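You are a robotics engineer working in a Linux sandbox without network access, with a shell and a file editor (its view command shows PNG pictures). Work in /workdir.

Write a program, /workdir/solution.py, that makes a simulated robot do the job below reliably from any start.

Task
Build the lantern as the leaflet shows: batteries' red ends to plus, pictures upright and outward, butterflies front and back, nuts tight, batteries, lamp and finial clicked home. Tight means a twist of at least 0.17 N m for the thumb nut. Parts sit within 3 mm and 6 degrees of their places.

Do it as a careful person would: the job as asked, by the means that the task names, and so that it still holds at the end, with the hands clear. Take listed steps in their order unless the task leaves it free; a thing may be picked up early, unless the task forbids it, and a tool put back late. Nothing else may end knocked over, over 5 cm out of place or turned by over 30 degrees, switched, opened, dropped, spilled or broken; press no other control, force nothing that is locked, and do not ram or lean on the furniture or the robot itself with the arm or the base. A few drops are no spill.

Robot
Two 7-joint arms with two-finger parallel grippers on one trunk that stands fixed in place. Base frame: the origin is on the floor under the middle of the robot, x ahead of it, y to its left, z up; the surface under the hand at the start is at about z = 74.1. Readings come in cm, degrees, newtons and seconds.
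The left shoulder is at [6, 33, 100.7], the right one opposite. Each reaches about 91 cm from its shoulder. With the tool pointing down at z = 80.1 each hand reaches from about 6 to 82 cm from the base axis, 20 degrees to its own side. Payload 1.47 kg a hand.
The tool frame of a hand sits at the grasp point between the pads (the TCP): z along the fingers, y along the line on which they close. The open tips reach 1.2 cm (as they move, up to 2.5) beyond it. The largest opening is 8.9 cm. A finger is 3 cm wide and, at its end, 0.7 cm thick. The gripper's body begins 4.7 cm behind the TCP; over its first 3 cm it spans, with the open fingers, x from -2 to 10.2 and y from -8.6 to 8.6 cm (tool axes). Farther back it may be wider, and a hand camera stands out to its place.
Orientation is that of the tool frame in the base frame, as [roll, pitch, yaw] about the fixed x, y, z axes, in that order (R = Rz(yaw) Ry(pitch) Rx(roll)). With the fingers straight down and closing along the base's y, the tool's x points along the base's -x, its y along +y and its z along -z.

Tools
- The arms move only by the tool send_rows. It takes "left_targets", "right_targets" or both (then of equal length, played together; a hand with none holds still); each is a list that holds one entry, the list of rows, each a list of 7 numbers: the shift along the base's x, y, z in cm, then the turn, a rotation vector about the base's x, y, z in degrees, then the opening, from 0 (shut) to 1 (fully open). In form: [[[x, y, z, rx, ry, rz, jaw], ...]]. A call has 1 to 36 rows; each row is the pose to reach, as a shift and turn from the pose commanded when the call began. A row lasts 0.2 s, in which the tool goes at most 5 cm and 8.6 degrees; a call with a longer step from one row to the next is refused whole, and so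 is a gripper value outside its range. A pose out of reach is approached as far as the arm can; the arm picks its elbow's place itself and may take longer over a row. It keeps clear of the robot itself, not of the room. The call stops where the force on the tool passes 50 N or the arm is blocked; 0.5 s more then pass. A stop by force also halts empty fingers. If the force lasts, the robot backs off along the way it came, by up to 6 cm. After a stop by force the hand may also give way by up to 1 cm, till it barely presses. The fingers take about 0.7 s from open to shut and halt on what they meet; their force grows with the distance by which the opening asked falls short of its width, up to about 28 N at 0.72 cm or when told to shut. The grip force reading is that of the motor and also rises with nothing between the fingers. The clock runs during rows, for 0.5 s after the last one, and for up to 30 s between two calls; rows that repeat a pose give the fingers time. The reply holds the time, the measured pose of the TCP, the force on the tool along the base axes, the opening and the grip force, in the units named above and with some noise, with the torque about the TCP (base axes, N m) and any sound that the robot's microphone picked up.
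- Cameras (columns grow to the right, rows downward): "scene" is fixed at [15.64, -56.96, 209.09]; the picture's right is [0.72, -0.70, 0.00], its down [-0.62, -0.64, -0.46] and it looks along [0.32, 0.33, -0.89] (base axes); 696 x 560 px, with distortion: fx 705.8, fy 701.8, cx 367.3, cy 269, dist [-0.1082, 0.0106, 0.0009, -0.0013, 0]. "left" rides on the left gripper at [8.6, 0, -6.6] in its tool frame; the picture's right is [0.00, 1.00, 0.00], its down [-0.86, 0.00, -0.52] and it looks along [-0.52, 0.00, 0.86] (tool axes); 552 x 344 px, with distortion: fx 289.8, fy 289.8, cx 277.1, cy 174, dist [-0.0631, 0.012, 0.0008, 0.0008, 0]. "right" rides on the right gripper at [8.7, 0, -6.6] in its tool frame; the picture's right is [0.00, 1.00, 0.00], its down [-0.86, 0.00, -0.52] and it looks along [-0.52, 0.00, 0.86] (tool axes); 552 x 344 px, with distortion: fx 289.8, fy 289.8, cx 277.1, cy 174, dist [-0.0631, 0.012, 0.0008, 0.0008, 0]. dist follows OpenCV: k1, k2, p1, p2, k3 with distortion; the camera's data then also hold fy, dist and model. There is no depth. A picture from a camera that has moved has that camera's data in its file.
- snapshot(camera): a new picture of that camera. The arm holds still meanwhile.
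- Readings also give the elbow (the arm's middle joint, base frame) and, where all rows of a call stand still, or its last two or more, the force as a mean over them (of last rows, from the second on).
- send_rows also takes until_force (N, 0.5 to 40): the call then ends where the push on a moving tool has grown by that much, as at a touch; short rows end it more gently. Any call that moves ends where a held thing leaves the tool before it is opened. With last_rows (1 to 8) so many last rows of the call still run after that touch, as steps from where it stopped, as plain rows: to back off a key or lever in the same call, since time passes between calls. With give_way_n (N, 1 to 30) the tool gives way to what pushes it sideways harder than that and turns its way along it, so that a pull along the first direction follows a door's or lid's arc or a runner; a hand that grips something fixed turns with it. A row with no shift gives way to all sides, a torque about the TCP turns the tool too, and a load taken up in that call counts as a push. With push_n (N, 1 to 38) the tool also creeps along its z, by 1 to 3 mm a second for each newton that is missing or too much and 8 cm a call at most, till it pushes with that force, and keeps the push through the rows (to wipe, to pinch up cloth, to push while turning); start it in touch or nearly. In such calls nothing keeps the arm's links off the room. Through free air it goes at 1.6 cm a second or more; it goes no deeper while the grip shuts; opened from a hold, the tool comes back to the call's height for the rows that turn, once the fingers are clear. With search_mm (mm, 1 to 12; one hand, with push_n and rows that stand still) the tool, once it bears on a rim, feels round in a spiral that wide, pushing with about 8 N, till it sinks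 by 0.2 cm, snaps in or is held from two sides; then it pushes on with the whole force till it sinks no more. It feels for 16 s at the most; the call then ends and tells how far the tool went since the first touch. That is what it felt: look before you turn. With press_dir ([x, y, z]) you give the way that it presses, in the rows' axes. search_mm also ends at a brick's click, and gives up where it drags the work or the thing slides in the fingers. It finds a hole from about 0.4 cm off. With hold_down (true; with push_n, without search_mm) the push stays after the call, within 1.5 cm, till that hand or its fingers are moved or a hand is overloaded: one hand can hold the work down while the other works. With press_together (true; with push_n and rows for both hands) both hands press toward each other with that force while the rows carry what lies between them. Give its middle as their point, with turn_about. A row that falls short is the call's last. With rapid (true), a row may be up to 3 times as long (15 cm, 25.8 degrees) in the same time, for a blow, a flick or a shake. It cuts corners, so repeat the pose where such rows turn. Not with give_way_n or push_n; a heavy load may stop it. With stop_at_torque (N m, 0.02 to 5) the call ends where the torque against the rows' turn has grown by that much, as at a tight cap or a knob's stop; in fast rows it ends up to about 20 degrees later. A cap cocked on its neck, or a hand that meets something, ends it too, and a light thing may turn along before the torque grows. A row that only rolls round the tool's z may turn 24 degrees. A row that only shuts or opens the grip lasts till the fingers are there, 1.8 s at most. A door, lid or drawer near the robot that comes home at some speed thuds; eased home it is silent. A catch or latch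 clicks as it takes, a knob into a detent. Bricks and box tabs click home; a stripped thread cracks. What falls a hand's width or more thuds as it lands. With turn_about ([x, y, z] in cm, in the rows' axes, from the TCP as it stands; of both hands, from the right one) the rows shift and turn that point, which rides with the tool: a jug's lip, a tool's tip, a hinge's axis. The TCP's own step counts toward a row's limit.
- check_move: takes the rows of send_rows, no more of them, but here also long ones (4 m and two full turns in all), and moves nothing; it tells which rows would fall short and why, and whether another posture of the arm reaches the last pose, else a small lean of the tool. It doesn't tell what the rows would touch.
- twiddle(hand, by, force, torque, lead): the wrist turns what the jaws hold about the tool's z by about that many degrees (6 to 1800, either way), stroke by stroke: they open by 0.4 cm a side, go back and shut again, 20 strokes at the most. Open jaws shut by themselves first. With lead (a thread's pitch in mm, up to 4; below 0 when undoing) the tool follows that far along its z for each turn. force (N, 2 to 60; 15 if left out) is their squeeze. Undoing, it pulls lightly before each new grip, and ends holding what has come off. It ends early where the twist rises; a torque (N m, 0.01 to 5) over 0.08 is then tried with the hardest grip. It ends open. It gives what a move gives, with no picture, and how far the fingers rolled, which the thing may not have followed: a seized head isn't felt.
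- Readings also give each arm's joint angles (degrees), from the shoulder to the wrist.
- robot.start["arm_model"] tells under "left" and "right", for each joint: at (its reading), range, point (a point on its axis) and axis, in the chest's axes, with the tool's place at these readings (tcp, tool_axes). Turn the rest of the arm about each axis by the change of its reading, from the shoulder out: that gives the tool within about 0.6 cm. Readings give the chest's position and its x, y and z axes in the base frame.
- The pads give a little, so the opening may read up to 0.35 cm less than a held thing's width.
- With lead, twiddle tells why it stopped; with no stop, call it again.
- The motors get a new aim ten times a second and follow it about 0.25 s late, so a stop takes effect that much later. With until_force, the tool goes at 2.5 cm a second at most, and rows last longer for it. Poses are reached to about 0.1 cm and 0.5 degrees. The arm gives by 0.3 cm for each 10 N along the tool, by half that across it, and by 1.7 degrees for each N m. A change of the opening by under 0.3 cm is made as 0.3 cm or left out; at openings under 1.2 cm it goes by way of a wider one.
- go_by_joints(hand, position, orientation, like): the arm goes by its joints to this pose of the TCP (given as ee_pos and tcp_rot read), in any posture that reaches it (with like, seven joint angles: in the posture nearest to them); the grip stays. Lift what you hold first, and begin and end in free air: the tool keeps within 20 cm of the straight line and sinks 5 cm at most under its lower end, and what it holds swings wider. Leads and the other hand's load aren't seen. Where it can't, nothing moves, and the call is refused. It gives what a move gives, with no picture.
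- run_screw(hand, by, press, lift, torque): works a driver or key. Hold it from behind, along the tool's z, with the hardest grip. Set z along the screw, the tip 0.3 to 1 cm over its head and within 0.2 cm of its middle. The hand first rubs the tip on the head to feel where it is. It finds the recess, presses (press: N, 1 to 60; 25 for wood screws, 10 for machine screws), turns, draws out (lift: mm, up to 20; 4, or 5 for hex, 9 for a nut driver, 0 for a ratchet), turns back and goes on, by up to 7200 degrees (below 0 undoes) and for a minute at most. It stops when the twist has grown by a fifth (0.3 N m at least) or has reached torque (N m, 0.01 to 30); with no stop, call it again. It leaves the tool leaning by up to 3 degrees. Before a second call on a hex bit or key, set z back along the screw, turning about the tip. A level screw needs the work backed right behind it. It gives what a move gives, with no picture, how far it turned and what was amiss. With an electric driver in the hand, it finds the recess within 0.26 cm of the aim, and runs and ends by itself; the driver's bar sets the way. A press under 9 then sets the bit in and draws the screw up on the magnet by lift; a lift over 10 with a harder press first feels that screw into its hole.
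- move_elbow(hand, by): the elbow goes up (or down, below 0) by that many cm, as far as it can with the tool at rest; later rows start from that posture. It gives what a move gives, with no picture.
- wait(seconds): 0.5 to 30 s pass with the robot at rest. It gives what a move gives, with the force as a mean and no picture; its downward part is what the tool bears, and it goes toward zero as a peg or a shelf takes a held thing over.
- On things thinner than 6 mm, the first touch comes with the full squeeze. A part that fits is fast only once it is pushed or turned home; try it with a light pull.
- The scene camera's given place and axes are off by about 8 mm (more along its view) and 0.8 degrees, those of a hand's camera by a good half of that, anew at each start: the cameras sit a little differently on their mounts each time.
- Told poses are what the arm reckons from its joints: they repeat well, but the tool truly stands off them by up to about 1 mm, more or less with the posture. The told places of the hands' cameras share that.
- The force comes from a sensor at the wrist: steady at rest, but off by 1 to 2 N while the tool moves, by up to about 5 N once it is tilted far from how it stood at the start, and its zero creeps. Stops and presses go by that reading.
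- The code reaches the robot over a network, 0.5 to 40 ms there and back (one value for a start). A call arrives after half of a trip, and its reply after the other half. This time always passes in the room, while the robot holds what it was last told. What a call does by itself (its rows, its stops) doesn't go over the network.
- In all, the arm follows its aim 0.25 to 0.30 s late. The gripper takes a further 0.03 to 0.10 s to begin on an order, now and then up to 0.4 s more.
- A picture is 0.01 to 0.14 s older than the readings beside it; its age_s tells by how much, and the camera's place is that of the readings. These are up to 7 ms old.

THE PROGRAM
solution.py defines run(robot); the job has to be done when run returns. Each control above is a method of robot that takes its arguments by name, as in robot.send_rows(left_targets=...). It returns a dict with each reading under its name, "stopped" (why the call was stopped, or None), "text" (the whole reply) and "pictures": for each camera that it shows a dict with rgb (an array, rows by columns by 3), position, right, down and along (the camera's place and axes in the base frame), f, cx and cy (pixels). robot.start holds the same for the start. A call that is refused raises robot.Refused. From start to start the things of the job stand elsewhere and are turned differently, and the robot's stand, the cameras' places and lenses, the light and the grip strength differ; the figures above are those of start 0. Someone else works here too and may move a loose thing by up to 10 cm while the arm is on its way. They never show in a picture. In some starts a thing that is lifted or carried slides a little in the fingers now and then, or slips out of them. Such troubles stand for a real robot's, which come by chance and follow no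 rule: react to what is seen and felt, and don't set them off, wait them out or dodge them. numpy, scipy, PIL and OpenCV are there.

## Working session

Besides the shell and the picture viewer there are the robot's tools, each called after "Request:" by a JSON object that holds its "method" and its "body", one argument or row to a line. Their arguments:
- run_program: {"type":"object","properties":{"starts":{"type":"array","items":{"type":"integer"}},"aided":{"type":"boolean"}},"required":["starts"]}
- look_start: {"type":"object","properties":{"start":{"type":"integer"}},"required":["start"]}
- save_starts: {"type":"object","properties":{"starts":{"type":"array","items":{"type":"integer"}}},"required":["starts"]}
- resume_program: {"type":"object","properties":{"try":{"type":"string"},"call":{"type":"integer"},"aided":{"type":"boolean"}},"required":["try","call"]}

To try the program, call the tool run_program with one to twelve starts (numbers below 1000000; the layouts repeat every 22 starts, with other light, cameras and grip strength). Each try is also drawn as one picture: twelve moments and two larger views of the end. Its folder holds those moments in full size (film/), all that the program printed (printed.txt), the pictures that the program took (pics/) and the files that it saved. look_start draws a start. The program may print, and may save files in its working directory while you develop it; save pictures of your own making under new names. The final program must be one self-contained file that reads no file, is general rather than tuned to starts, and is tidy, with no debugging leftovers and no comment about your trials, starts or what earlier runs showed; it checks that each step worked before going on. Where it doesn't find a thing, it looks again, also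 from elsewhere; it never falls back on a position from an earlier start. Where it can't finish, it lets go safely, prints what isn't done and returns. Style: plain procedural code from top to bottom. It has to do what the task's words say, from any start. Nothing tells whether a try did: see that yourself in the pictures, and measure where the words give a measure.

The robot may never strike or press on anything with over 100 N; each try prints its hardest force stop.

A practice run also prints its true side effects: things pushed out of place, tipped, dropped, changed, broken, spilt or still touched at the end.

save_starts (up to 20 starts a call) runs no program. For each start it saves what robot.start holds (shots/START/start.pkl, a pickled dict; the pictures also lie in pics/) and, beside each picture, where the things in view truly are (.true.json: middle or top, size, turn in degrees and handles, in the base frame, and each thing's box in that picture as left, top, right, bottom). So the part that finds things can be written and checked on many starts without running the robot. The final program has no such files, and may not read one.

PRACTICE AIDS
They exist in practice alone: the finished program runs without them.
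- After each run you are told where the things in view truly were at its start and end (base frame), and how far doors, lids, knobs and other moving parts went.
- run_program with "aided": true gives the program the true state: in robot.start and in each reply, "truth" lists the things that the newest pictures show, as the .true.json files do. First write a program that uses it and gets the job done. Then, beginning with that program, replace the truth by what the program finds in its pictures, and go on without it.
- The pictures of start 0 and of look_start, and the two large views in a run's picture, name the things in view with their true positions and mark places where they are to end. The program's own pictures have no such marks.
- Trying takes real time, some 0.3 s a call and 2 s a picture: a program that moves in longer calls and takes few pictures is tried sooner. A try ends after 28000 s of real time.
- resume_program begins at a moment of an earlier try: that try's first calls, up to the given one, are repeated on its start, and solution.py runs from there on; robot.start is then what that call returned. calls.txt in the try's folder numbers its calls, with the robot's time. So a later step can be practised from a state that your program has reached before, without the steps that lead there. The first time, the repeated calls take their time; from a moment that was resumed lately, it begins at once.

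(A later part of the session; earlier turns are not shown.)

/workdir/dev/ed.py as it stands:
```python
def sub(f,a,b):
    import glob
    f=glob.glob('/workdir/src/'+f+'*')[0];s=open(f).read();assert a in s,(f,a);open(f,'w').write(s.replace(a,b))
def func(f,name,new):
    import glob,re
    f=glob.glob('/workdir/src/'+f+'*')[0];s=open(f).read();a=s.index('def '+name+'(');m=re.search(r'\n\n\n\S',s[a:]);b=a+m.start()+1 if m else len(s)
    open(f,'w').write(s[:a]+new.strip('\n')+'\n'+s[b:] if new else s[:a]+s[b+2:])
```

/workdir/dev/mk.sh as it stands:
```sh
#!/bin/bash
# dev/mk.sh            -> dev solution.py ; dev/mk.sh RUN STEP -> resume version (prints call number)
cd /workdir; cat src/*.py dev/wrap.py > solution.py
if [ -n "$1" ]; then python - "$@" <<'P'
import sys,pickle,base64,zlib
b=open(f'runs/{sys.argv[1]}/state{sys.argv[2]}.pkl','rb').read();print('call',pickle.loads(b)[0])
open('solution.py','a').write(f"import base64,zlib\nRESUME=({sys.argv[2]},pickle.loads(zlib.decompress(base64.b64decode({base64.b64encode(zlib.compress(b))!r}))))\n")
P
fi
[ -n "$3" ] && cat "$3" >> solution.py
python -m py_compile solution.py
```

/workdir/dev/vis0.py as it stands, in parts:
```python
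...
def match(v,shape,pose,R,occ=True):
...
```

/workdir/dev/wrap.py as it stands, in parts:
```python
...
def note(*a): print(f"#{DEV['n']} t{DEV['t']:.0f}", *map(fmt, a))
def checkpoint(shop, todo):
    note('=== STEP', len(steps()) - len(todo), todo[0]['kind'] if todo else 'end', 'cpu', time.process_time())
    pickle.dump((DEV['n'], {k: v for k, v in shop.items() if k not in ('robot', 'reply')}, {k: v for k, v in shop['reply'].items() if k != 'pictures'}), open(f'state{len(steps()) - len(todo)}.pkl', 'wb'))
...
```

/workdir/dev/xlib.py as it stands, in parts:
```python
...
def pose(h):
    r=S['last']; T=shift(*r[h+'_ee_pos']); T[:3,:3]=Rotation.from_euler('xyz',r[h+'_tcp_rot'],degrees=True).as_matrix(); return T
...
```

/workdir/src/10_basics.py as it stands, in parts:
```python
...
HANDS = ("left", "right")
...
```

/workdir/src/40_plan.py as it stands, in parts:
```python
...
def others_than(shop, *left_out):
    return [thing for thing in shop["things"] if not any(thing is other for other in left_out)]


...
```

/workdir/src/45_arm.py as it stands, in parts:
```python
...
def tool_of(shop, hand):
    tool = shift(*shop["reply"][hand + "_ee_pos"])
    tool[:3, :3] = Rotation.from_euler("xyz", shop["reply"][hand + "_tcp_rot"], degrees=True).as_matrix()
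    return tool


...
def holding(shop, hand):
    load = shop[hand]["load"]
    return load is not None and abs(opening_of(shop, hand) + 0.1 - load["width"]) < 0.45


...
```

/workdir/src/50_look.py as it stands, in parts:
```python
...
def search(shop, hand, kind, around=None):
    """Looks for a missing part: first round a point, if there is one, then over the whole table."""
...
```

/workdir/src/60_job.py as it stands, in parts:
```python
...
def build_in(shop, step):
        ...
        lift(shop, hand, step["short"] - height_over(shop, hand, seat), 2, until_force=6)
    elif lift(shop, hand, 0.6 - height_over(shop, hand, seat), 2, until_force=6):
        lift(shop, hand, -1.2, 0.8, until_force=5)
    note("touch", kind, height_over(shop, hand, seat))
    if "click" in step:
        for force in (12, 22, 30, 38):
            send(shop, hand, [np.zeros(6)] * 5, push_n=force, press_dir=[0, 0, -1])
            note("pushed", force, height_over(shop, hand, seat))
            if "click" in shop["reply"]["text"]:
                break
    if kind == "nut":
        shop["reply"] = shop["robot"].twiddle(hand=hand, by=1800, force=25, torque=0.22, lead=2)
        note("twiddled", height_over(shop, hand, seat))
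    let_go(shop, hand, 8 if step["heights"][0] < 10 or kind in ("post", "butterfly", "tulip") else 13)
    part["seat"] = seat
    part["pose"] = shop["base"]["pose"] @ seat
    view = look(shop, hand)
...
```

```bash
cd /workdir && sed -n 20,200p runs/012_start14/printed.txt | cut -c1-260
```

```text
   .32 go_b r  [58.04 0.01 91.63] F [0.0 0.0 -0.1] T [0.0 0.0 0.01] o 8.87
   .34 go_b r  [55.71 -8.59 91.61] F [0.0 -0.1 0.1] T [0.02 0.0 0.0] o 8.87
   .36 send l  [36.03 39.96 106.0] F [0.6 0.2 -0.1] T [-0.03 0.08 -0.01] o 8.87
   .37 go_b r  [36.0 -40.06 105.95] F [-0.1 -0.1 0.1] T [0.02 -0.02 0.01] o 8.87
   .38 go_b l  [58.99 -3.17 91.39] F [0.6 0.1 0.3] T [-0.02 0.09 0.0] o 8.87
   .40 go_b l  [52.76 -9.4 91.39] F [0.4 0.0 -0.3] T [-0.01 0.07 0.0] o 8.87
   .42 go_b l  [52.68 -3.17 90.23] F [0.1 0.3 0.1] T [-0.04 0.02 0.0] o 8.87
#43 t70 lantern 0.66 [0.01 -0.02 0.11 0.0 0.0 -0.03]
   .44 send l  [52.7 -3.21 81.3] F [0.5 0.2 0.0] T [-0.04 0.08 0.0] o 7.28
   .45 send l {'until_force': 8} [52.66 -3.16 77.3] F [0.7 0.0 0.0] T [0.0 0.1 0.0] o 7.28
   .46 send l  [52.64 -3.18 77.31] F [-0.8 1.5 0.6] T [-0.12 -0.16 0.04] o 5.71
   .47 send l  [52.68 -3.18 80.34] F [0.5 0.4 -3.5] T [-0.06 0.08 -0.01] o 5.71
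   .48 go_b l  [41.93 0.06 80.25] F [0.5 0.2 -3.3] T [-0.03 0.07 0.0] o 5.71
#49 t79 load base 0.6 [-0.03 0.01 0.1 0.01 -0.08 0.08]
   .50 send l {'until_force': 8} [42.07 0.03 77.95] F [0.4 0.2 -3.0] T [-0.03 0.06 0.0] o 5.71
   .51 send l {'until_force': 4} [42.12 -0.02 77.31] F [0.4 0.2 -2.8] T [-0.06 0.0 -0.02] o 5.71 stopped in row 6 (left hand): the force on the tool changed by as much as was asked; the commanded pose now lies on the row's line, as far along as the tool got
   .52 send l  [42.13 -0.03 77.33] F [0.4 0.3 0.1] T [-0.04 0.05 0.0] o 6.15
   .53 send l  [42.08 -0.01 81.29] F [0.4 0.3 0.2] T [-0.05 0.06 -0.01] o 6.15
   .54 send l  [42.08 0.04 91.35] F [0.5 0.2 -0.6] T [-0.02 0.07 -0.01] o 6.15
#55 t86 lantern 0.65 [-0.1 -0.09 -0.03 -0.0 0.0 -0.15]
   .56 send l  [42.07 0.05 91.37] F [0.5 0.2 -0.4] T [-0.03 0.07 -0.01] o 8.87
   .57 go_b l  [45.23 -5.45 91.29] F [0.3 0.1 -0.2] T [-0.01 0.04 0.0] o 8.87
   .59 go_b l  [45.26 5.43 91.31] F [0.4 0.1 -0.1] T [-0.02 0.06 -0.01] o 8.87
   .61 go_b l  [36.69 -3.09 91.37] F [0.4 0.3 0.2] T [-0.05 0.06 0.0] o 8.87
   .63 send r  [36.02 -40.04 105.97] F [0.2 0.0 -0.1] T [-0.01 0.02 0.0] o 8.87
   .64 go_b l  [36.04 39.91 105.98] F [0.2 0.4 -0.4] T [-0.06 0.03 -0.01] o 8.87
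   .65 go_b r  [45.29 5.47 91.31] F [-0.5 -0.2 -0.4] T [0.02 -0.08 0.01] o 8.87
   .67 go_b r  [45.24 -5.5 91.4] F [0.0 -0.3 -0.3] T [0.05 0.01 -0.01] o 8.87
   .69 go_b r  [36.71 3.12 91.39] F [0.0 0.1 -0.5] T [0.0 -0.02 0.01] o 8.87
#70 t112 === STEP 0.0 battery cpu 19.1
#70 t112 plan battery right 3.5 0.24 1.4
   .71 send r  [36.71 3.09 91.39] F [0.0 0.0 -0.3] T [0.0 -0.01 0.0] o 8.87
   .72 send r  [36.73 3.08 93.06] F [0.2 -0.3 -0.4] T [0.05 0.03 0.0] o 8.87
   .73 go_b r  [49.68 -17.62 93.1] F [0.0 -0.2 -0.1] T [0.04 0.01 0.0] o 8.87
   .74 send r  [49.74 -17.5 82.95] F [0.0 0.2 -0.1] T [-0.02 0.0 0.01] o 8.87
   .76 send r  [49.7 -17.52 77.89] F [0.2 0.1 -0.1] T [0.0 0.02 0.0] o 2.99
#77 t120 near battery 0.61 0.57 [0.03 -0.01 0.01 -0.0 0.0 1.1]
   .78 send r {'until_force': 6} [49.74 -17.53 75.77] F [-0.1 -0.1 -0.2] T [0.03 0.0 0.01] o 2.99
   .79 send r  [49.7 -17.42 75.79] F [-0.1 0.3 0.0] T [-0.03 0.0 0.01] o 1.39
   .80 send r  [49.69 -17.54 78.83] F [0.0 -0.1 -0.5] T [0.02 -0.01 0.01] o 1.39
   .81 send r  [49.71 -17.52 93.06] F [0.3 0.1 -0.7] T [-0.01 0.05 0.01] o 1.39
   .82 go_b r  [43.09 1.01 93.09] F [0.0 0.0 -0.5] T [0.01 -0.01 0.0] o 1.39
   .83 send r  [43.18 0.91 91.06] F [-0.1 0.2 0.0] T [-0.03 -0.01 0.0] o 1.39
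#84 t128 load battery 0.67 [-0.11 -0.01 -0.01 -0.0 0.38 -0.26]
#84 t128 lantern 0.62 [-0.02 -0.02 0.03 -0.0 0.0 -0.07]
   .85 send r  [43.04 1.12 80.04] F [0.0 0.1 -0.8] T [-0.03 0.0 0.0] o 1.39
#86 t131 load battery 0.67 [-0.02 -0.01 -0.07 -0.0 0.45 -0.33]
#86 t131 lantern 0.66 [0.0 -0.03 -0.02 -0.0 -0.0 0.12]
   .87 send r  [43.06 1.04 80.1] F [0.0 0.1 -0.7] T [-0.01 0.0 0.01] o 1.39
   .88 send r {'until_force': 6} [43.15 1.07 78.56] F [0.7 -1.4 1.8] T [0.01 -0.05 0.01] o 1.39
   .89 send r {'until_force': 5} [43.1 1.07 78.34] F [0.1 0.0 -0.8] T [-0.03 -0.06 -0.01] o 1.39 stopped in row 5 (right hand): the force on the tool changed by as much as was asked; the commanded pose now lies on the row's line, as far along as the tool got
#89 t135 touch battery 0.46
   .90 send r {'push_n': 12, 'press_dir': [0, 0, -1]} [43.14 1.11 78.01] F [-3.6 -4.5 13.1] T [0.01 0.15 0.05] o 1.39 heard: snap
#90 t136 pushed 12.0 0.13
   .91 send r {'push_n': 22, 'press_dir': [0, 0, -1]} [43.14 1.12 77.97] F [-6.7 -7.5 21.2] T [-0.17 0.1 0.09] o 1.39
#91 t138 pushed 22.0 0.09
   .92 send r {'push_n': 30, 'press_dir': [0, 0, -1]} [43.11 1.14 77.77] F [-10.2 -10.4 29.4] T [-0.24 0.15 0.06] o 1.36
#92 t139 pushed 30.0 -0.11
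   .93 send r {'push_n': 38, 'press_dir': [0, 0, -1]} [43.14 1.13 77.43] F [-13.1 -14.2 38.3] T [-0.12 0.37 0.06] o 1.36
#93 t141 pushed 38.0 -0.45
   .94 send r  [43.14 1.11 77.46] F [0.2 0.1 0.1] T [-0.01 0.02 0.0] o 1.83
   .95 send r  [43.0 1.1 88.48] F [-0.2 0.0 -0.5] T [0.0 -0.03 0.01] o 1.83
#96 t145 lantern 0.6 [0.03 0.04 0.01 0.0 -0.0 -0.04]
#96 t145 seated battery 0.79 [0.08 0.04 0.17 0.15 0.15 0.3]
#96 t145 === STEP 1.0 battery cpu 19.7
#96 t145 plan battery left 6.11 0.17 1.4
   .97 send l  [36.01 39.95 105.99] F [0.2 0.6 0.0] T [-0.08 0.04 -0.01] o 8.87
   .98 send r  [43.03 1.13 93.17] F [-0.2 -0.2 -0.2] T [0.03 -0.03 0.01] o 1.83
   .99 go_b r  [35.97 -40.06 105.96] F [-0.2 -0.4 -0.7] T [0.06 -0.03 0.01] o 1.83
   .100 go_b l  [62.92 35.55 82.85] F [-0.4 0.0 -0.1] T [-0.02 -0.05 -0.02] o 8.87
   .102 send l  [62.75 35.63 77.94] F [0.4 0.7 0.2] T [-0.1 0.06 -0.01] o 2.96
#103 t155 near battery 0.71 0.79 [-0.02 -0.05 0.0 -0.0 0.0 -0.19]
   .104 send l {'until_force': 6} [62.64 35.54 75.85] F [0.4 0.6 0.0] T [-0.09 0.06 -0.01] o 2.96
   .105 send l  [62.64 35.55 75.86] F [0.3 0.8 -0.1] T [-0.12 0.03 0.0] o 1.39
   .106 send l  [62.64 35.57 78.89] F [0.4 1.0 -0.6] T [-0.15 0.06 -0.02] o 1.39
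   .107 send l  [62.66 35.54 93.06] F [0.1 0.6 -0.8] T [-0.09 0.02 0.0] o 1.39
   .108 go_b l  [41.13 -1.01 93.08] F [0.7 0.8 -0.5] T [-0.11 0.1 -0.01] o 1.39
   .109 send l  [41.15 -0.98 91.06] F [0.3 0.7 -0.1] T [-0.1 0.05 0.0] o 1.39
#110 t164 load battery 0.63 [0.05 -0.02 -0.0 0.0 0.74 0.07]
#110 t164 lantern 0.67 [0.01 -0.0 0.08 0.0 0.0 -0.29]
   .111 send l  [41.14 -0.96 80.1] F [0.1 0.6 -0.4] T [-0.1 0.01 0.0] o 1.39
#112 t166 load battery 0.53 [-0.03 -0.01 0.02 -0.0 -0.25 -0.31]
#112 t166 lantern 0.66 [0.03 0.01 -0.1 0.0 0.0 0.01]
   .113 send l  [41.07 -1.03 80.23] F [0.4 0.9 -0.3] T [-0.13 0.05 -0.01] o 1.39
   .114 send l {'until_force': 6} [41.04 -0.99 78.66] F [-0.8 1.6 1.8] T [-0.09 0.05 0.0] o 1.39
   .115 send l {'until_force': 5} [41.04 -0.98 78.46] F [0.2 0.5 -0.9] T [-0.12 0.0 -0.02] o 1.39 stopped in row 4 (left hand): the force on the tool changed by as much as was asked; the commanded pose now lies on the row's line, as far along as the tool got
#115 t170 touch battery 0.5
   .116 send l {'push_n': 12, 'press_dir': [0, 0, -1]} [41.03 -1.0 78.05] F [-5.1 5.9 13.0] T [-0.05 0.07 0.0] o 1.39 heard: snap
#116 t172 pushed 12.0 0.09
   .117 send l {'push_n': 22, 'press_dir': [0, 0, -1]} [41.04 -1.01 78.04] F [-7.8 8.8 21.3] T [0.06 0.18 -0.01] o 1.39
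#117 t173 pushed 22.0 0.08
   .118 send l {'push_n': 30, 'press_dir': [0, 0, -1]} [41.13 -1.1 77.65] F [-9.3 9.7 27.7] T [0.03 0.14 0.07] o 1.39
#118 t175 pushed 30.0 -0.31
   .119 send l {'push_n': 38, 'press_dir': [0, 0, -1]} [41.11 -1.11 77.39] F [-13.7 14.2 38.1] T [-0.09 0.16 0.1] o 1.36
#119 t176 pushed 38.0 -0.57
   .120 send l  [41.09 -1.03 77.4] F [0.4 0.8 0.0] T [-0.12 0.05 0.0] o 1.91
   .121 send l  [41.07 -0.96 88.61] F [0.2 0.8 0.0] T [-0.11 0.03 -0.01] o 1.91
#122 t180 lantern 0.67 [0.11 -0.15 -0.01 0.0 -0.0 -0.03]
#122 t180 seated battery 0.79 [-0.01 -0.07 0.06 0.09 0.1 -0.24]
#122 t180 === STEP 2.0 lamp cpu 20.23
#122 t180 plan lamp left 2.88 0.29 2.4
   .123 send l  [41.08 -0.98 88.61] F [0.4 0.6 0.0] T [-0.08 0.06 0.0] o 8.87
   .124 send l  [41.05 -0.97 93.08] F [0.5 0.6 -0.3] T [-0.08 0.08 0.0] o 8.87
   .125 go_b l  [36.07 -21.65 93.07] F [-0.1 0.9 -0.2] T [-0.12 -0.01 -0.01] o 8.87
   .126 send l  [36.12 -21.77 84.98] F [0.2 0.5 0.0] T [-0.07 0.03 -0.01] o 8.87
   .128 send l  [36.12 -21.75 81.06] F [0.0 0.7 0.5] T [-0.1 -0.01 -0.01] o 4.03
#129 t189 near lamp 0.58 0.67 [-0.01 -0.0 0.01 -0.0 -0.0 0.06]
   .130 send l {'until_force': 6} [36.12 -21.76 78.11] F [0.3 0.4 0.1] T [-0.06 0.05 -0.01] o 4.03
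   .131 send l  [36.12 -21.76 78.1] F [0.1 0.8 -0.1] T [-0.12 0.01 -0.01] o 2.41
   .132 send l  [36.12 -21.73 81.13] F [0.2 1.1 -0.6] T [-0.16 0.03 -0.01] o 2.41
   .133 send l  [36.12 -21.71 98.1] F [0.4 0.7 -1.0] T [-0.1 0.07 -0.01] o 2.41
   .134 go_b l  [42.13 0.22 98.09] F [0.5 0.5 -0.2] T [-0.07 0.06 -0.01] o 2.41
   .135 send l  [42.1 0.2 92.75] F [0.1 0.7 -0.4] T [-0.11 0.02 0.0] o 2.41
#136 t198 load lamp 0.69 [0.0 0.01 0.09 -0.04 -0.12 -0.1]
#136 t198 lantern 0.59 [-0.05 -0.01 0.08 0.0 0.0 0.07]
   .137 send l  [42.19 0.18 82.69] F [0.2 0.6 -0.5] T [-0.09 0.04 0.0] o 2.41
#138 t201 load lamp 0.7 [-0.01 -0.02 -0.04 0.02 0.05 -0.09]
#138 t201 lantern 0.73 [-0.01 0.02 0.0 0.0 -0.0 -0.09]
   .139 send l  [42.2 0.19 82.7] F [0.4 0.7 -0.5] T [-0.1 0.06 0.0] o 2.41
   .140 send l {'until_force': 6} [42.21 0.19 80.46] F [0.6 0.8 -0.5] T [-0.12 0.08 0.0] o 2.41
   .141 send l {'until_force': 5} [42.23 0.21 80.06] F [0.2 0.8 0.0] T [-0.11 0.04 -0.01] o 2.41 stopped in row 5 (left hand): the force on the tool changed by as much as was asked; the commanded pose now lies on the row's line, as far along as the tool got
#141 t205 touch lamp 0.2
   .142 send l {'push_n': 12, 'press_dir': [0, 0, -1]} [42.24 0.18 80.02] F [-4.8 4.9 12.5] T [0.11 0.06 -0.08] o 2.41
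#142 t206 pushed 12.0 0.16
   .143 send l {'push_n': 22, 'press_dir': [0, 0, -1]} [42.2 0.17 79.88] F [-7.5 7.7 20.9] T [0.15 0.25 -0.06] o 2.41 heard: snap
#143 t208 pushed 22.0 0.02
   .144 send l {'push_n': 30, 'press_dir': [0, 0, -1]} [42.21 0.16 79.88] F [-10.7 10.5 29.1] T [0.22 0.33 -0.05] o 2.41
#144 t209 pushed 30.0 0.02
   .145 send l {'push_n': 38, 'press_dir': [0, 0, -1]} [42.22 0.16 79.72] F [-14.7 14.3 39.0] T [0.28 0.44 -0.02] o 2.41
#145 t211 pushed 38.0 -0.14
   .146 send l  [42.19 0.2 79.72] F [0.0 0.7 0.2] T [-0.12 -0.01 -0.01] o 2.87
   .147 send l  [42.19 0.18 90.82] F [0.1 0.9 0.1] T [-0.12 0.02 -0.01] o 2.87
#148 t215 lantern 0.74 [0.01 -0.01 -0.01 0.0 0.0 0.01]
#148 t215 seated lamp 0.84 [0.02 0.03 0.09 0.2 -0.03 -0.02]
#148 t215 === STEP 3.0 shade cpu 21.21
#148 t215 plan shade right 3.17 0.15 3.2
   .149 send r  [35.98 -40.04 105.99] F [-0.1 0.0 -0.2] T [0.0 -0.01 0.0] o 8.87
   .150 go_b l  [36.0 39.98 106.04] F [0.2 0.4 0.1] T [-0.06 0.03 -0.01] o 2.87
   .151 go_b r  [63.43 -38.65 85.55] F [-0.1 -0.1 -0.3] T [0.02 -0.02 0.01] o 8.87
   .153 send r  [63.28 -38.57 82.6] F [0.0 0.0 0.1] T [0.0 -0.01 0.01] o 4.81
#154 t226 near shade 0.79 0.02 [-0.21 -0.03 -0.0 0.0 -0.0 0.05]
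#154 t226 plan shade right 2.71 0.46 3.2
   .155 send r  [63.27 -38.59 82.59] F [0.1 -0.2 -0.2] T [0.03 0.01 0.01] o 8.87
   .156 go_b r  [63.05 -38.65 85.64] F [-0.4 -0.2 -0.1] T [0.02 -0.06 0.01] o 8.87
   .158 send r  [63.04 -38.65 85.59] F [-0.2 0.1 -0.2] T [-0.02 -0.04 0.0] o 8.87
   .159 go_b r  [68.0 -30.15 95.21] F [-0.2 -0.3 -0.1] T [0.04 -0.03 0.0] o 8.87
   .161 go_b r  [59.43 -36.59 97.1] F [0.2 -0.6 -0.2] T [0.09 0.03 0.0] o 8.87
#162 t240 plan shade right 2.68 0.23 3.2
   .163 send r  [59.44 -36.61 97.08] F [0.0 -0.3 -0.2] T [0.04 0.0 0.0] o 8.87
   .164 go_b r  [67.6 -31.55 85.45] F [-0.8 -0.1 -0.5] T [0.02 -0.1 0.01] o 8.87
   .166 send r  [67.58 -31.51 82.52] F [-0.1 -0.4 -0.2] T [0.06 -0.01 0.0] o 4.84
#167 t245 near shade 0.8 0.75 [0.03 0.08 -0.01 -0.0 -0.0 -0.01]
   .168 send r {'until_force': 6} [67.59 -31.51 78.59] F [-0.2 -0.3 -0.2] T [0.05 -0.02 0.01] o 4.84
   .169 send r  [67.59 -31.48 78.61] F [-0.2 -0.3 -0.2] T [0.03 -0.03 0.0] o 3.19
   .170 send r  [67.61 -31.45 81.63] F [-0.2 -0.1 -0.5] T [0.01 -0.02 0.0] o 3.19
   .171 send r  [67.56 -31.47 98.03] F [0.0 -0.2 -0.6] T [0.03 0.01 0.01] o 0.0 heard: thud stopped in row 6 (right hand): the held thing left the tool; the commanded pose is now the measured one
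      ~~~~~~~~^^^^^^^^^^^^^^^
  File "solution.py", line 1262, in build_in
    line_up(shop, hand, step, seat)
    ~~~~~~~^^^^^^^^^^^^^^^^^^^^^^^^
  File "solution.py", line 1232, in line_up
    go_to(shop, hand, over(step["heights"][0]))
    ~~~~~^^^^^^^^^^^^^^^^^^^^^^^^^^^^^^^^^^^^^^
  File "solution.py", line 959, in go_to
    travel(shop, hand, target)
    ~~~~~~^^^^^^^^^^^^^^^^^^^^
  File "solution.py", line 936, in travel
    require(move(shop, hand, up), "the hand was stopped on its way up")
    ~~~~~~~^^^^^^^^^^^^^^^^^^^^^^^^^^^^^^^^^^^^^^^^^^^^^^^^^^^^^^^^^^^^
  File "solution.py", line 884, in require
    raise RuntimeError(trouble)
RuntimeError: the hand was stopped on its way up

#171 t254 END cpu 26.49
```

View /workdir/runs/012_start14/film.png

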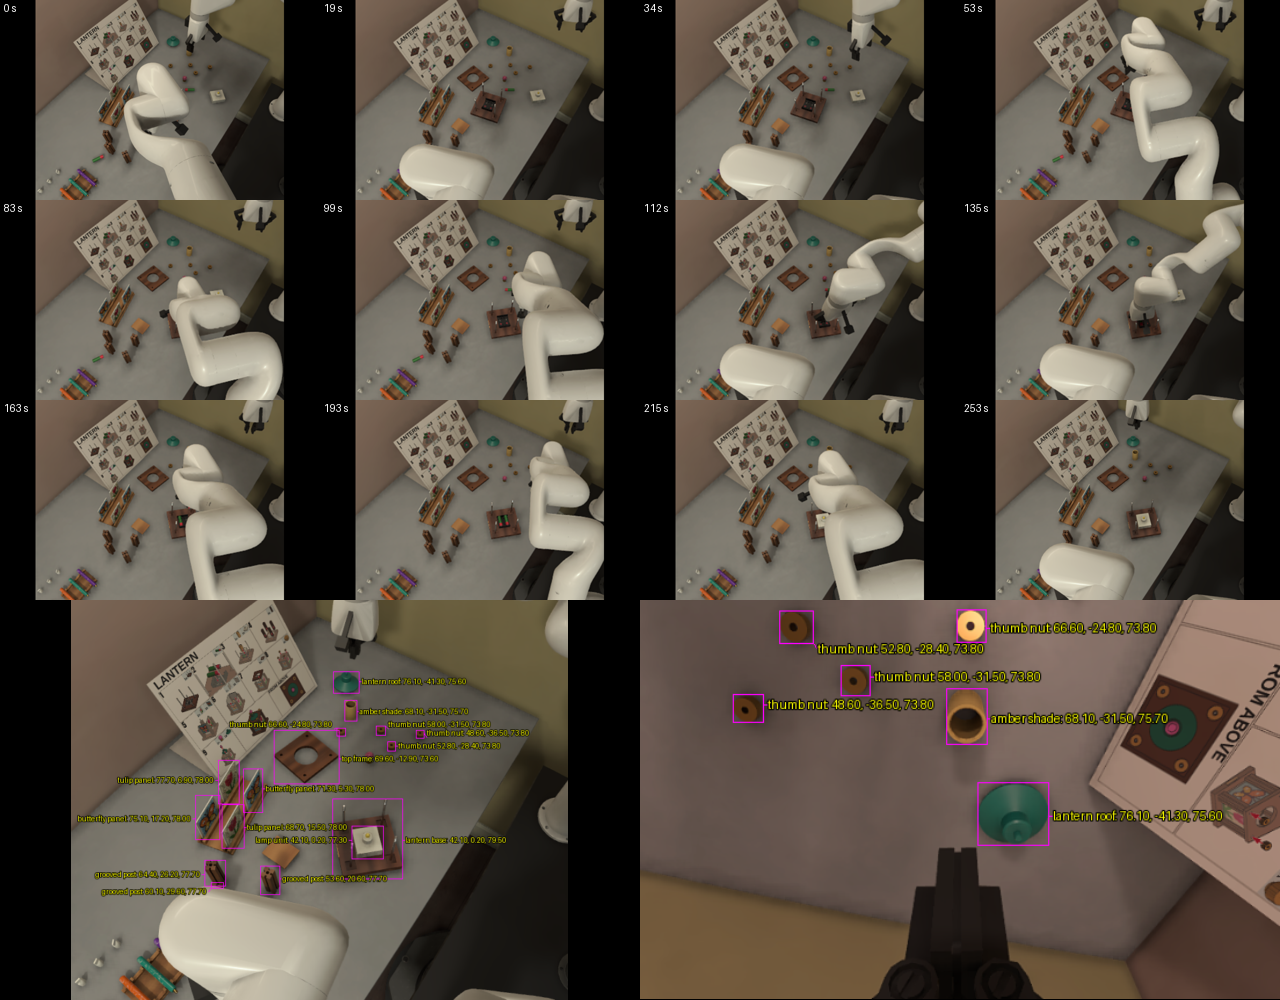

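```bash
cd /workdir
python - <<'E'
exec(open('dev/ed.py').read())
sub('60','if "click" in shop["reply"]["text"]:','if "snap" in shop["reply"]["text"]:')
func('60','build','''
def recover(shop):
    for hand in HANDS:
        load = shop[hand]["load"]
        if load and not holding(shop, hand):
            shop[hand]["load"] = None
            shop["things"] = others_than(shop, load["part"])
            search(shop, hand, load["part"]["kind"], tool_of(shop, hand)[:3, 3])
            return
    raise RuntimeError("no recovery")


def build(shop, todo):
    while todo:
        checkpoint(shop, todo)
        for _ in range(8):
            try:
                if build_in(shop, todo[0]):
                    break
            except RuntimeError as trouble:
                note("TROUBLE", str(trouble))
                recover(shop)
        else:
            return
        todo.pop(0)
''')
E
dev/mk.sh 012_start14 3
```

```text
call 148
```

Request:
{"method": "resume_program", "body": {
  "try": "012_start14",
  "call": 148,
  "aided": true
}}

```text
start 14: the program ran to its end; ended at 524 s after 221 calls; force stops 0; side effects: none; picture: runs/013_start14/film.png
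truly, at the start (base frame, cm): lantern base middle [52.7, -3.2, 79.5], turned 104.0 degrees; amber shade middle [63.3, -38.6, 75.7], turned 136.0 degrees; grooved post middle [53.6, 20.6, 77.7], turned -79.0 degrees; grooved post middle [51.8, 28.4, 77.7], turned -119.0 degrees; grooved post middle [64.4, 26.2, 77.7], turned -56.0 degrees; grooved post middle [60.1, 29.6, 77.7], turned -81.0 degrees; butterfly panel middle [71.3, 5.3, 78.0], turned -76.0 degrees; tulip panel middle [68.7, 15.5, 78.0], turned -76.0 degrees; butterfly panel middle [75.1, 17.2, 78.0], turned -76.0 degrees; tulip panel middle [77.7, 6.9, 78.0], turned -76.0 degrees; top frame middle [69.6, -12.9, 73.6], turned -100.0 degrees; lantern roof middle [76.1, -41.3, 75.6], turned 108.0 degrees; battery middle [49.8, -17.5, 73.8], turned 35.0 degrees; battery middle [62.7, 35.6, 73.8], turned -116.0 degrees; lamp unit middle [36.1, -21.7, 75.5], turned -135.0 degrees; thumb nut middle [66.6, -24.8, 73.8], turned -88.0 degrees
truly, at the end (base frame, cm): lantern base middle [42.2, 0.2, 79.5], turned 135.0 degrees; amber shade middle [42.1, 0.1, 79.8], turned -172.0 degrees; grooved post middle [48.7, 0.1, 79.1], turned 44.0 degrees; grooved post middle [42.2, 6.6, 79.1], turned 134.0 degrees; grooved post middle [28.1, 13.9, 74.2], turned 90.0 degrees; grooved post middle [35.7, 0.1, 79.1], turned 45.0 degrees; butterfly panel middle [71.3, 5.3, 78.0], turned -76.0 degrees; tulip panel middle [68.7, 15.5, 78.0], turned -76.0 degrees; butterfly panel middle [75.1, 17.2, 78.0], turned -76.0 degrees; tulip panel middle [77.7, 6.9, 78.0], turned -76.0 degrees; top frame middle [69.6, -12.9, 73.6], turned -100.0 degrees; lantern roof middle [76.1, -41.3, 75.6], turned 108.0 degrees; lamp unit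 middle [42.2, 0.2, 77.3], turned -45.0 degrees; thumb nut middle [66.6, -24.8, 73.8], turned -88.0 degrees; thumb nut middle [52.8, -28.4, 73.8], turned -121.0 degrees; thumb nut middle [48.6, -36.5, 73.8], turned -107.0 degrees
93 79.87] F [0.4 -0.3 -0.2] T [0.04 0.06 0.01] o 2.73
   .342 send r  [28.06 13.94 79.85] F [0.6 -0.5 -0.2] T [0.07 0.09 0.02] o 8.87
   .343 go_b r  [27.99 14.05 82.73] F [0.3 -0.2 -0.3] T [0.04 0.05 0.01] o 8.87
   .345 send r  [28.11 13.88 79.16] F [0.3 -0.2 -0.3] T [0.02 0.06 0.01] o 3.83
#346 t500 near post 0.71 0.78 [0.01 -0.05 -0.02 -0.0 -0.0 0.0]
   .347 send r {'until_force': 6} [28.07 13.93 75.83] F [0.3 -0.4 -0.1] T [0.05 0.05 0.02] o 3.83
   .348 send r  [28.02 14.01 75.83] F [0.9 -0.4 0.1] T [0.07 0.14 0.01] o 2.2
   .349 send r  [28.01 13.92 78.79] F [0.3 -0.4 -0.4] T [0.05 0.06 0.01] o 2.2
   .350 go_b r  [27.95 14.03 78.65] F [0.1 -0.3 -0.3] T [0.05 0.03 0.01] o 2.2
#351 t505 load post 0.81 [0.01 -0.01 0.25 -0.05 -0.54 -0.2]
   .352 send r {'until_force': 8} [27.97 13.97 76.55] F [0.3 -0.4 -0.2] T [0.05 0.06 0.02] o 2.2
   .353 send r {'until_force': 4} [28.0 13.98 76.22] F [0.4 -0.2 0.2] T [0.03 0.07 0.01] o 2.2 stopped in row 5 (right hand): the force on the tool changed by as much as was asked; the commanded pose now lies on the row's line, as far along as the tool got
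   .354 send r  [27.99 13.97 76.21] F [0.3 -0.1 -0.5] T [0.0 0.04 0.02] o 2.73
   .355 send r  [28.01 13.96 80.28] F [0.3 -0.3 -0.4] T [0.03 0.04 0.01] o 2.73
   .356 send r  [28.0 13.97 80.25] F [0.4 -0.1 -0.1] T [0.0 0.07 0.01] o 8.87
   .357 go_b r  [27.98 13.99 82.71] F [0.4 -0.4 -0.2] T [0.06 0.07 0.02] o 8.87
   .359 send r  [28.06 14.04 79.27] F [0.4 -0.2 -0.2] T [0.02 0.06 0.01] o 3.77
#360 t514 near post 0.7 0.78 [-0.02 0.05 -0.02 -0.0 -0.0 0.15]
   .361 send r {'until_force': 6} [28.05 13.99 75.78] F [0.1 -0.1 -0.1] T [0.02 0.02 0.03] o 3.77
   .362 send r  [28.04 13.96 75.76] F [0.3 -0.4 -0.4] T [0.06 0.06 0.02] o 2.2
   .363 send r  [28.05 13.93 78.76] F [0.3 -0.2 -0.7] T [0.03 0.05 0.01] o 2.2
   .364 go_b r  [27.98 14.02 78.67] F [0.4 -0.4 -0.6] T [0.06 0.07 0.02] o 2.2
#365 t519 load post 0.84 [-0.04 -0.0 -0.02 -0.06 -0.37 -0.15]
   .366 send r {'until_force': 8} [28.05 13.96 76.37] F [0.3 -0.3 -0.7] T [0.04 0.04 0.01] o 2.2
   .367 send r {'until_force': 4} [28.07 13.99 75.78] F [0.2 -0.3 0.3] T [0.06 0.1 0.01] o 2.2 stopped in row 7 (right hand): the force on the tool changed by as much as was asked; the commanded pose now lies on the row's line, as far along as the tool got
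   .368 send r  [28.07 13.98 75.78] F [0.5 -0.2 -0.3] T [0.03 0.09 0.02] o 2.73
   .369 send r  [28.01 13.94 79.81] F [0.5 -0.5 -0.3] T [0.08 0.07 0.01] o 2.73
#369 t524 END cpu 14.37
```

```bash
cd /workdir && cat > dev/p.sh <<'E'
#!/bin/bash
# dev/p.sh RUN [from [to]] : compact print; notes + calls with options/stops/sounds
awk -v a=${2:-0} -v b=${3:-99999} '{ if (match($0,/^ *[.#][0-9]+/)) { s=substr($0,RSTART,RLENGTH); gsub(/[ .#]/,"",s); n=s+0 } if (n>=a && n<=b) print }' /workdir/runs/$1*/printed.txt | grep -E "${PAT:-^[^ ]|^  [^ ]|heard|stopped|push_n|twid|reach}" | sed -E 's/stopped in row ([0-9]+) \((left|right) hand\): the force on the tool changed.*/STOP/; s/; the commanded pose.*//; s/-0\.0( |\])/0\1/g; s/([ \[])0\.0( |\])/\10\2/g' | cut -c1-${W:-220}
E
chmod +x dev/p.sh; dev/p.sh 013 148 320
```

```text
#148 t0 === STEP 3.0 shade cpu 0.38
#148 t0 plan shade right 3.17 0.15 3.2
#154 t226 near shade 0.8 0 [-0.03 -0.01 0 0 0 0]
#154 t226 plan shade right 2.71 0.51 3.2
#162 t239 plan shade right 2.7 0.4 3.2
#167 t244 near shade 0.81 0.76 [-0.02 -0.02 -0.02 0 0 -0.01]
   .171 send r  [67.56 -31.48 97.92] F [0 -0.2 -0.4] T [0.02 0 0.0] o 0 heard: thud stopped in row 6 (right hand): the held thing left the tool
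#171 t251 TROUBLE the hand was stopped on its way up
#176 t263 plan shade right 2.69 0.31 3.2
#181 t268 near shade 0.8 0.77 [0 0.09 -0.01 0 0 -0.02]
#188 t278 load shade 0.6 [-0.09 -0.01 0.13 -0.04 0.94 0]
#188 t278 lantern 0.6 [0 0.03 0.05 0 0 0.29]
#188 t278 carrier 0.67 [0.02 0]
#190 t281 load shade 0.58 [0.02 0 -0.06 -0.07 -0.56 0.02]
#190 t281 lantern 0.66 [0 0.01 -0.05 0 0.0 0.5]
#190 t281 carrier 0.72 [0.02 0]
   .193 send r {'until_force': 5} [42.09 0.21 82.65] F [0.3 -0.4 0.4] T [-0.03 -0.03 0.01] o 3.16 STOP
#193 t287 touch shade -0.05
#196 t290 lantern 0.65 [0.04 -0.02 -0.02 0 0 -0.45]
#196 t290 seated shade 0.82 [-0.04 -0.01 0.05 -0.2 -0.43 0.01]
#196 t290 === STEP 4.0 post cpu 7.67
#196 t290 plan post left 3.15 0.13 2.2
#202 t300 near post 0.86 0.88 [-0.03 0.04 0 0.0 0 0.25]
#209 t312 load post 0.83 [-0.03 -0.02 0.01 0.48 0.02 -0.45]
#209 t312 lantern 0.73 [-0.04 0 0.07 0 0 -0.64]
   .212 send l {'until_force': 5} [48.71 0.1 83.86] F [0.1 0.2 0.2] T [-0.01 0.03 -0.01] o 2.2 STOP
#212 t322 touch post -0.1
#215 t325 lantern 0.73 [0.04 0.07 -0.06 0 0 -0.26]
#215 t325 seated post 0.85 [0.05 0.05 -0.17 -0.02 0.17 -0.1]
#215 t325 === STEP 5.0 post cpu 8.27
#215 t325 plan post left 2.67 0.24 2.2
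#220 t330 near post 0.84 0.91 [0 -0.02 0.01 0 0 0.08]
#227 t339 load post 0.82 [-0.04 -0.02 -0.11 0.74 -0.25 -0.57]
#227 t339 lantern 0.72 [-0.13 -0.08 -0.02 0 0 0.45]
   .230 send l {'until_force': 5} [42.26 6.58 83.69] F [-0.2 0.4 0.7] T [-0.02 -0.01 -0.02] o 2.2 STOP
#230 t349 touch post -0.07
#233 t352 lantern 0.76 [0.06 0.02 0.02 0 0 -0.06]
#233 t352 seated post 0.88 [0.03 0 -0.06 -0.09 -0.11 -0.59]
#233 t352 === STEP 6.0 post cpu 8.8
#233 t352 plan post left 3.3 0.13 2.2
#238 t359 near post 0.88 0.88 [0.04 -0.01 0 0 0 -0.09]
#245 t370 load post 0.85 [0.03 -0.01 0.05 -0.08 -0.03 -0.11]
#245 t370 lantern 0.71 [-0.04 -0.05 -0.04 0 0 -0.21]
   .248 send l {'until_force': 5} [35.74 0.18 83.87] F [-0.1 0.8 0.6] T [-0.02 -0.01 -0.01] o 2.2 STOP
#248 t381 touch post -0.03
#251 t383 lantern 0.72 [-0.03 0.03 0.03 0 0 0.17]
#251 t383 seated post 0.8 [-0.01 0 -0.02 0.22 -0.23 0.09]
#251 t383 === STEP 7.0 post cpu 9.27
#251 t383 plan post left 2.66 0.22 2.2
#256 t389 near post 0.84 0.93 [0 -0.02 0.02 0 0 0.0]
   .260 send l  [64.37 26.27 97.48] F [-0.1 0.5 -0.2] T [-0.06 -0.02 -0.01] o 0 heard: thud stopped in row 5 (left hand): the held thing left the tool
#260 t395 TROUBLE the hand was stopped on its way up
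#271 t412 near post 0.78 0.77 [-0.03 0.06 -0.03 0 0 0.03]
#278 t423 load post 0.88 [-0.02 0 0.07 -0.02 0.16 0.07]
   .280 send l {'until_force': 4} [27.99 13.92 75.84] F [-0.2 0.4 0.9] T [-0.07 -0.04 0] o 2.2 STOP
#290 t443 near post 0.75 0.74 [0 -0.17 -0.02 0 0 -0.1]
#295 t448 load post 0.84 [-0.05 0.01 0 0.05 -0.13 -0.13]
   .297 send r {'until_force': 4} [28.08 14.06 75.79] F [0.1 -0.1 0.1] T [0.01 0.05 0.02] o 2.2 STOP
#304 t458 near post 0.71 0.78 [-0.01 0.04 -0.01 0 0 -0.03]
#309 t463 load post 0.85 [-0.01 0 -0.02 0 -0.15 -0.42]
   .311 send r {'until_force': 4} [27.97 14.05 75.79] F [0.2 -0.2 0] T [0.05 0.03 0.01] o 2.2 STOP
#318 t472 near post 0.71 0.74 [-0.01 -0.04 -0.02 0 0 -0.04]
```

```bash
cd /workdir
dev/mk.sh
```

```text
(no output)
```

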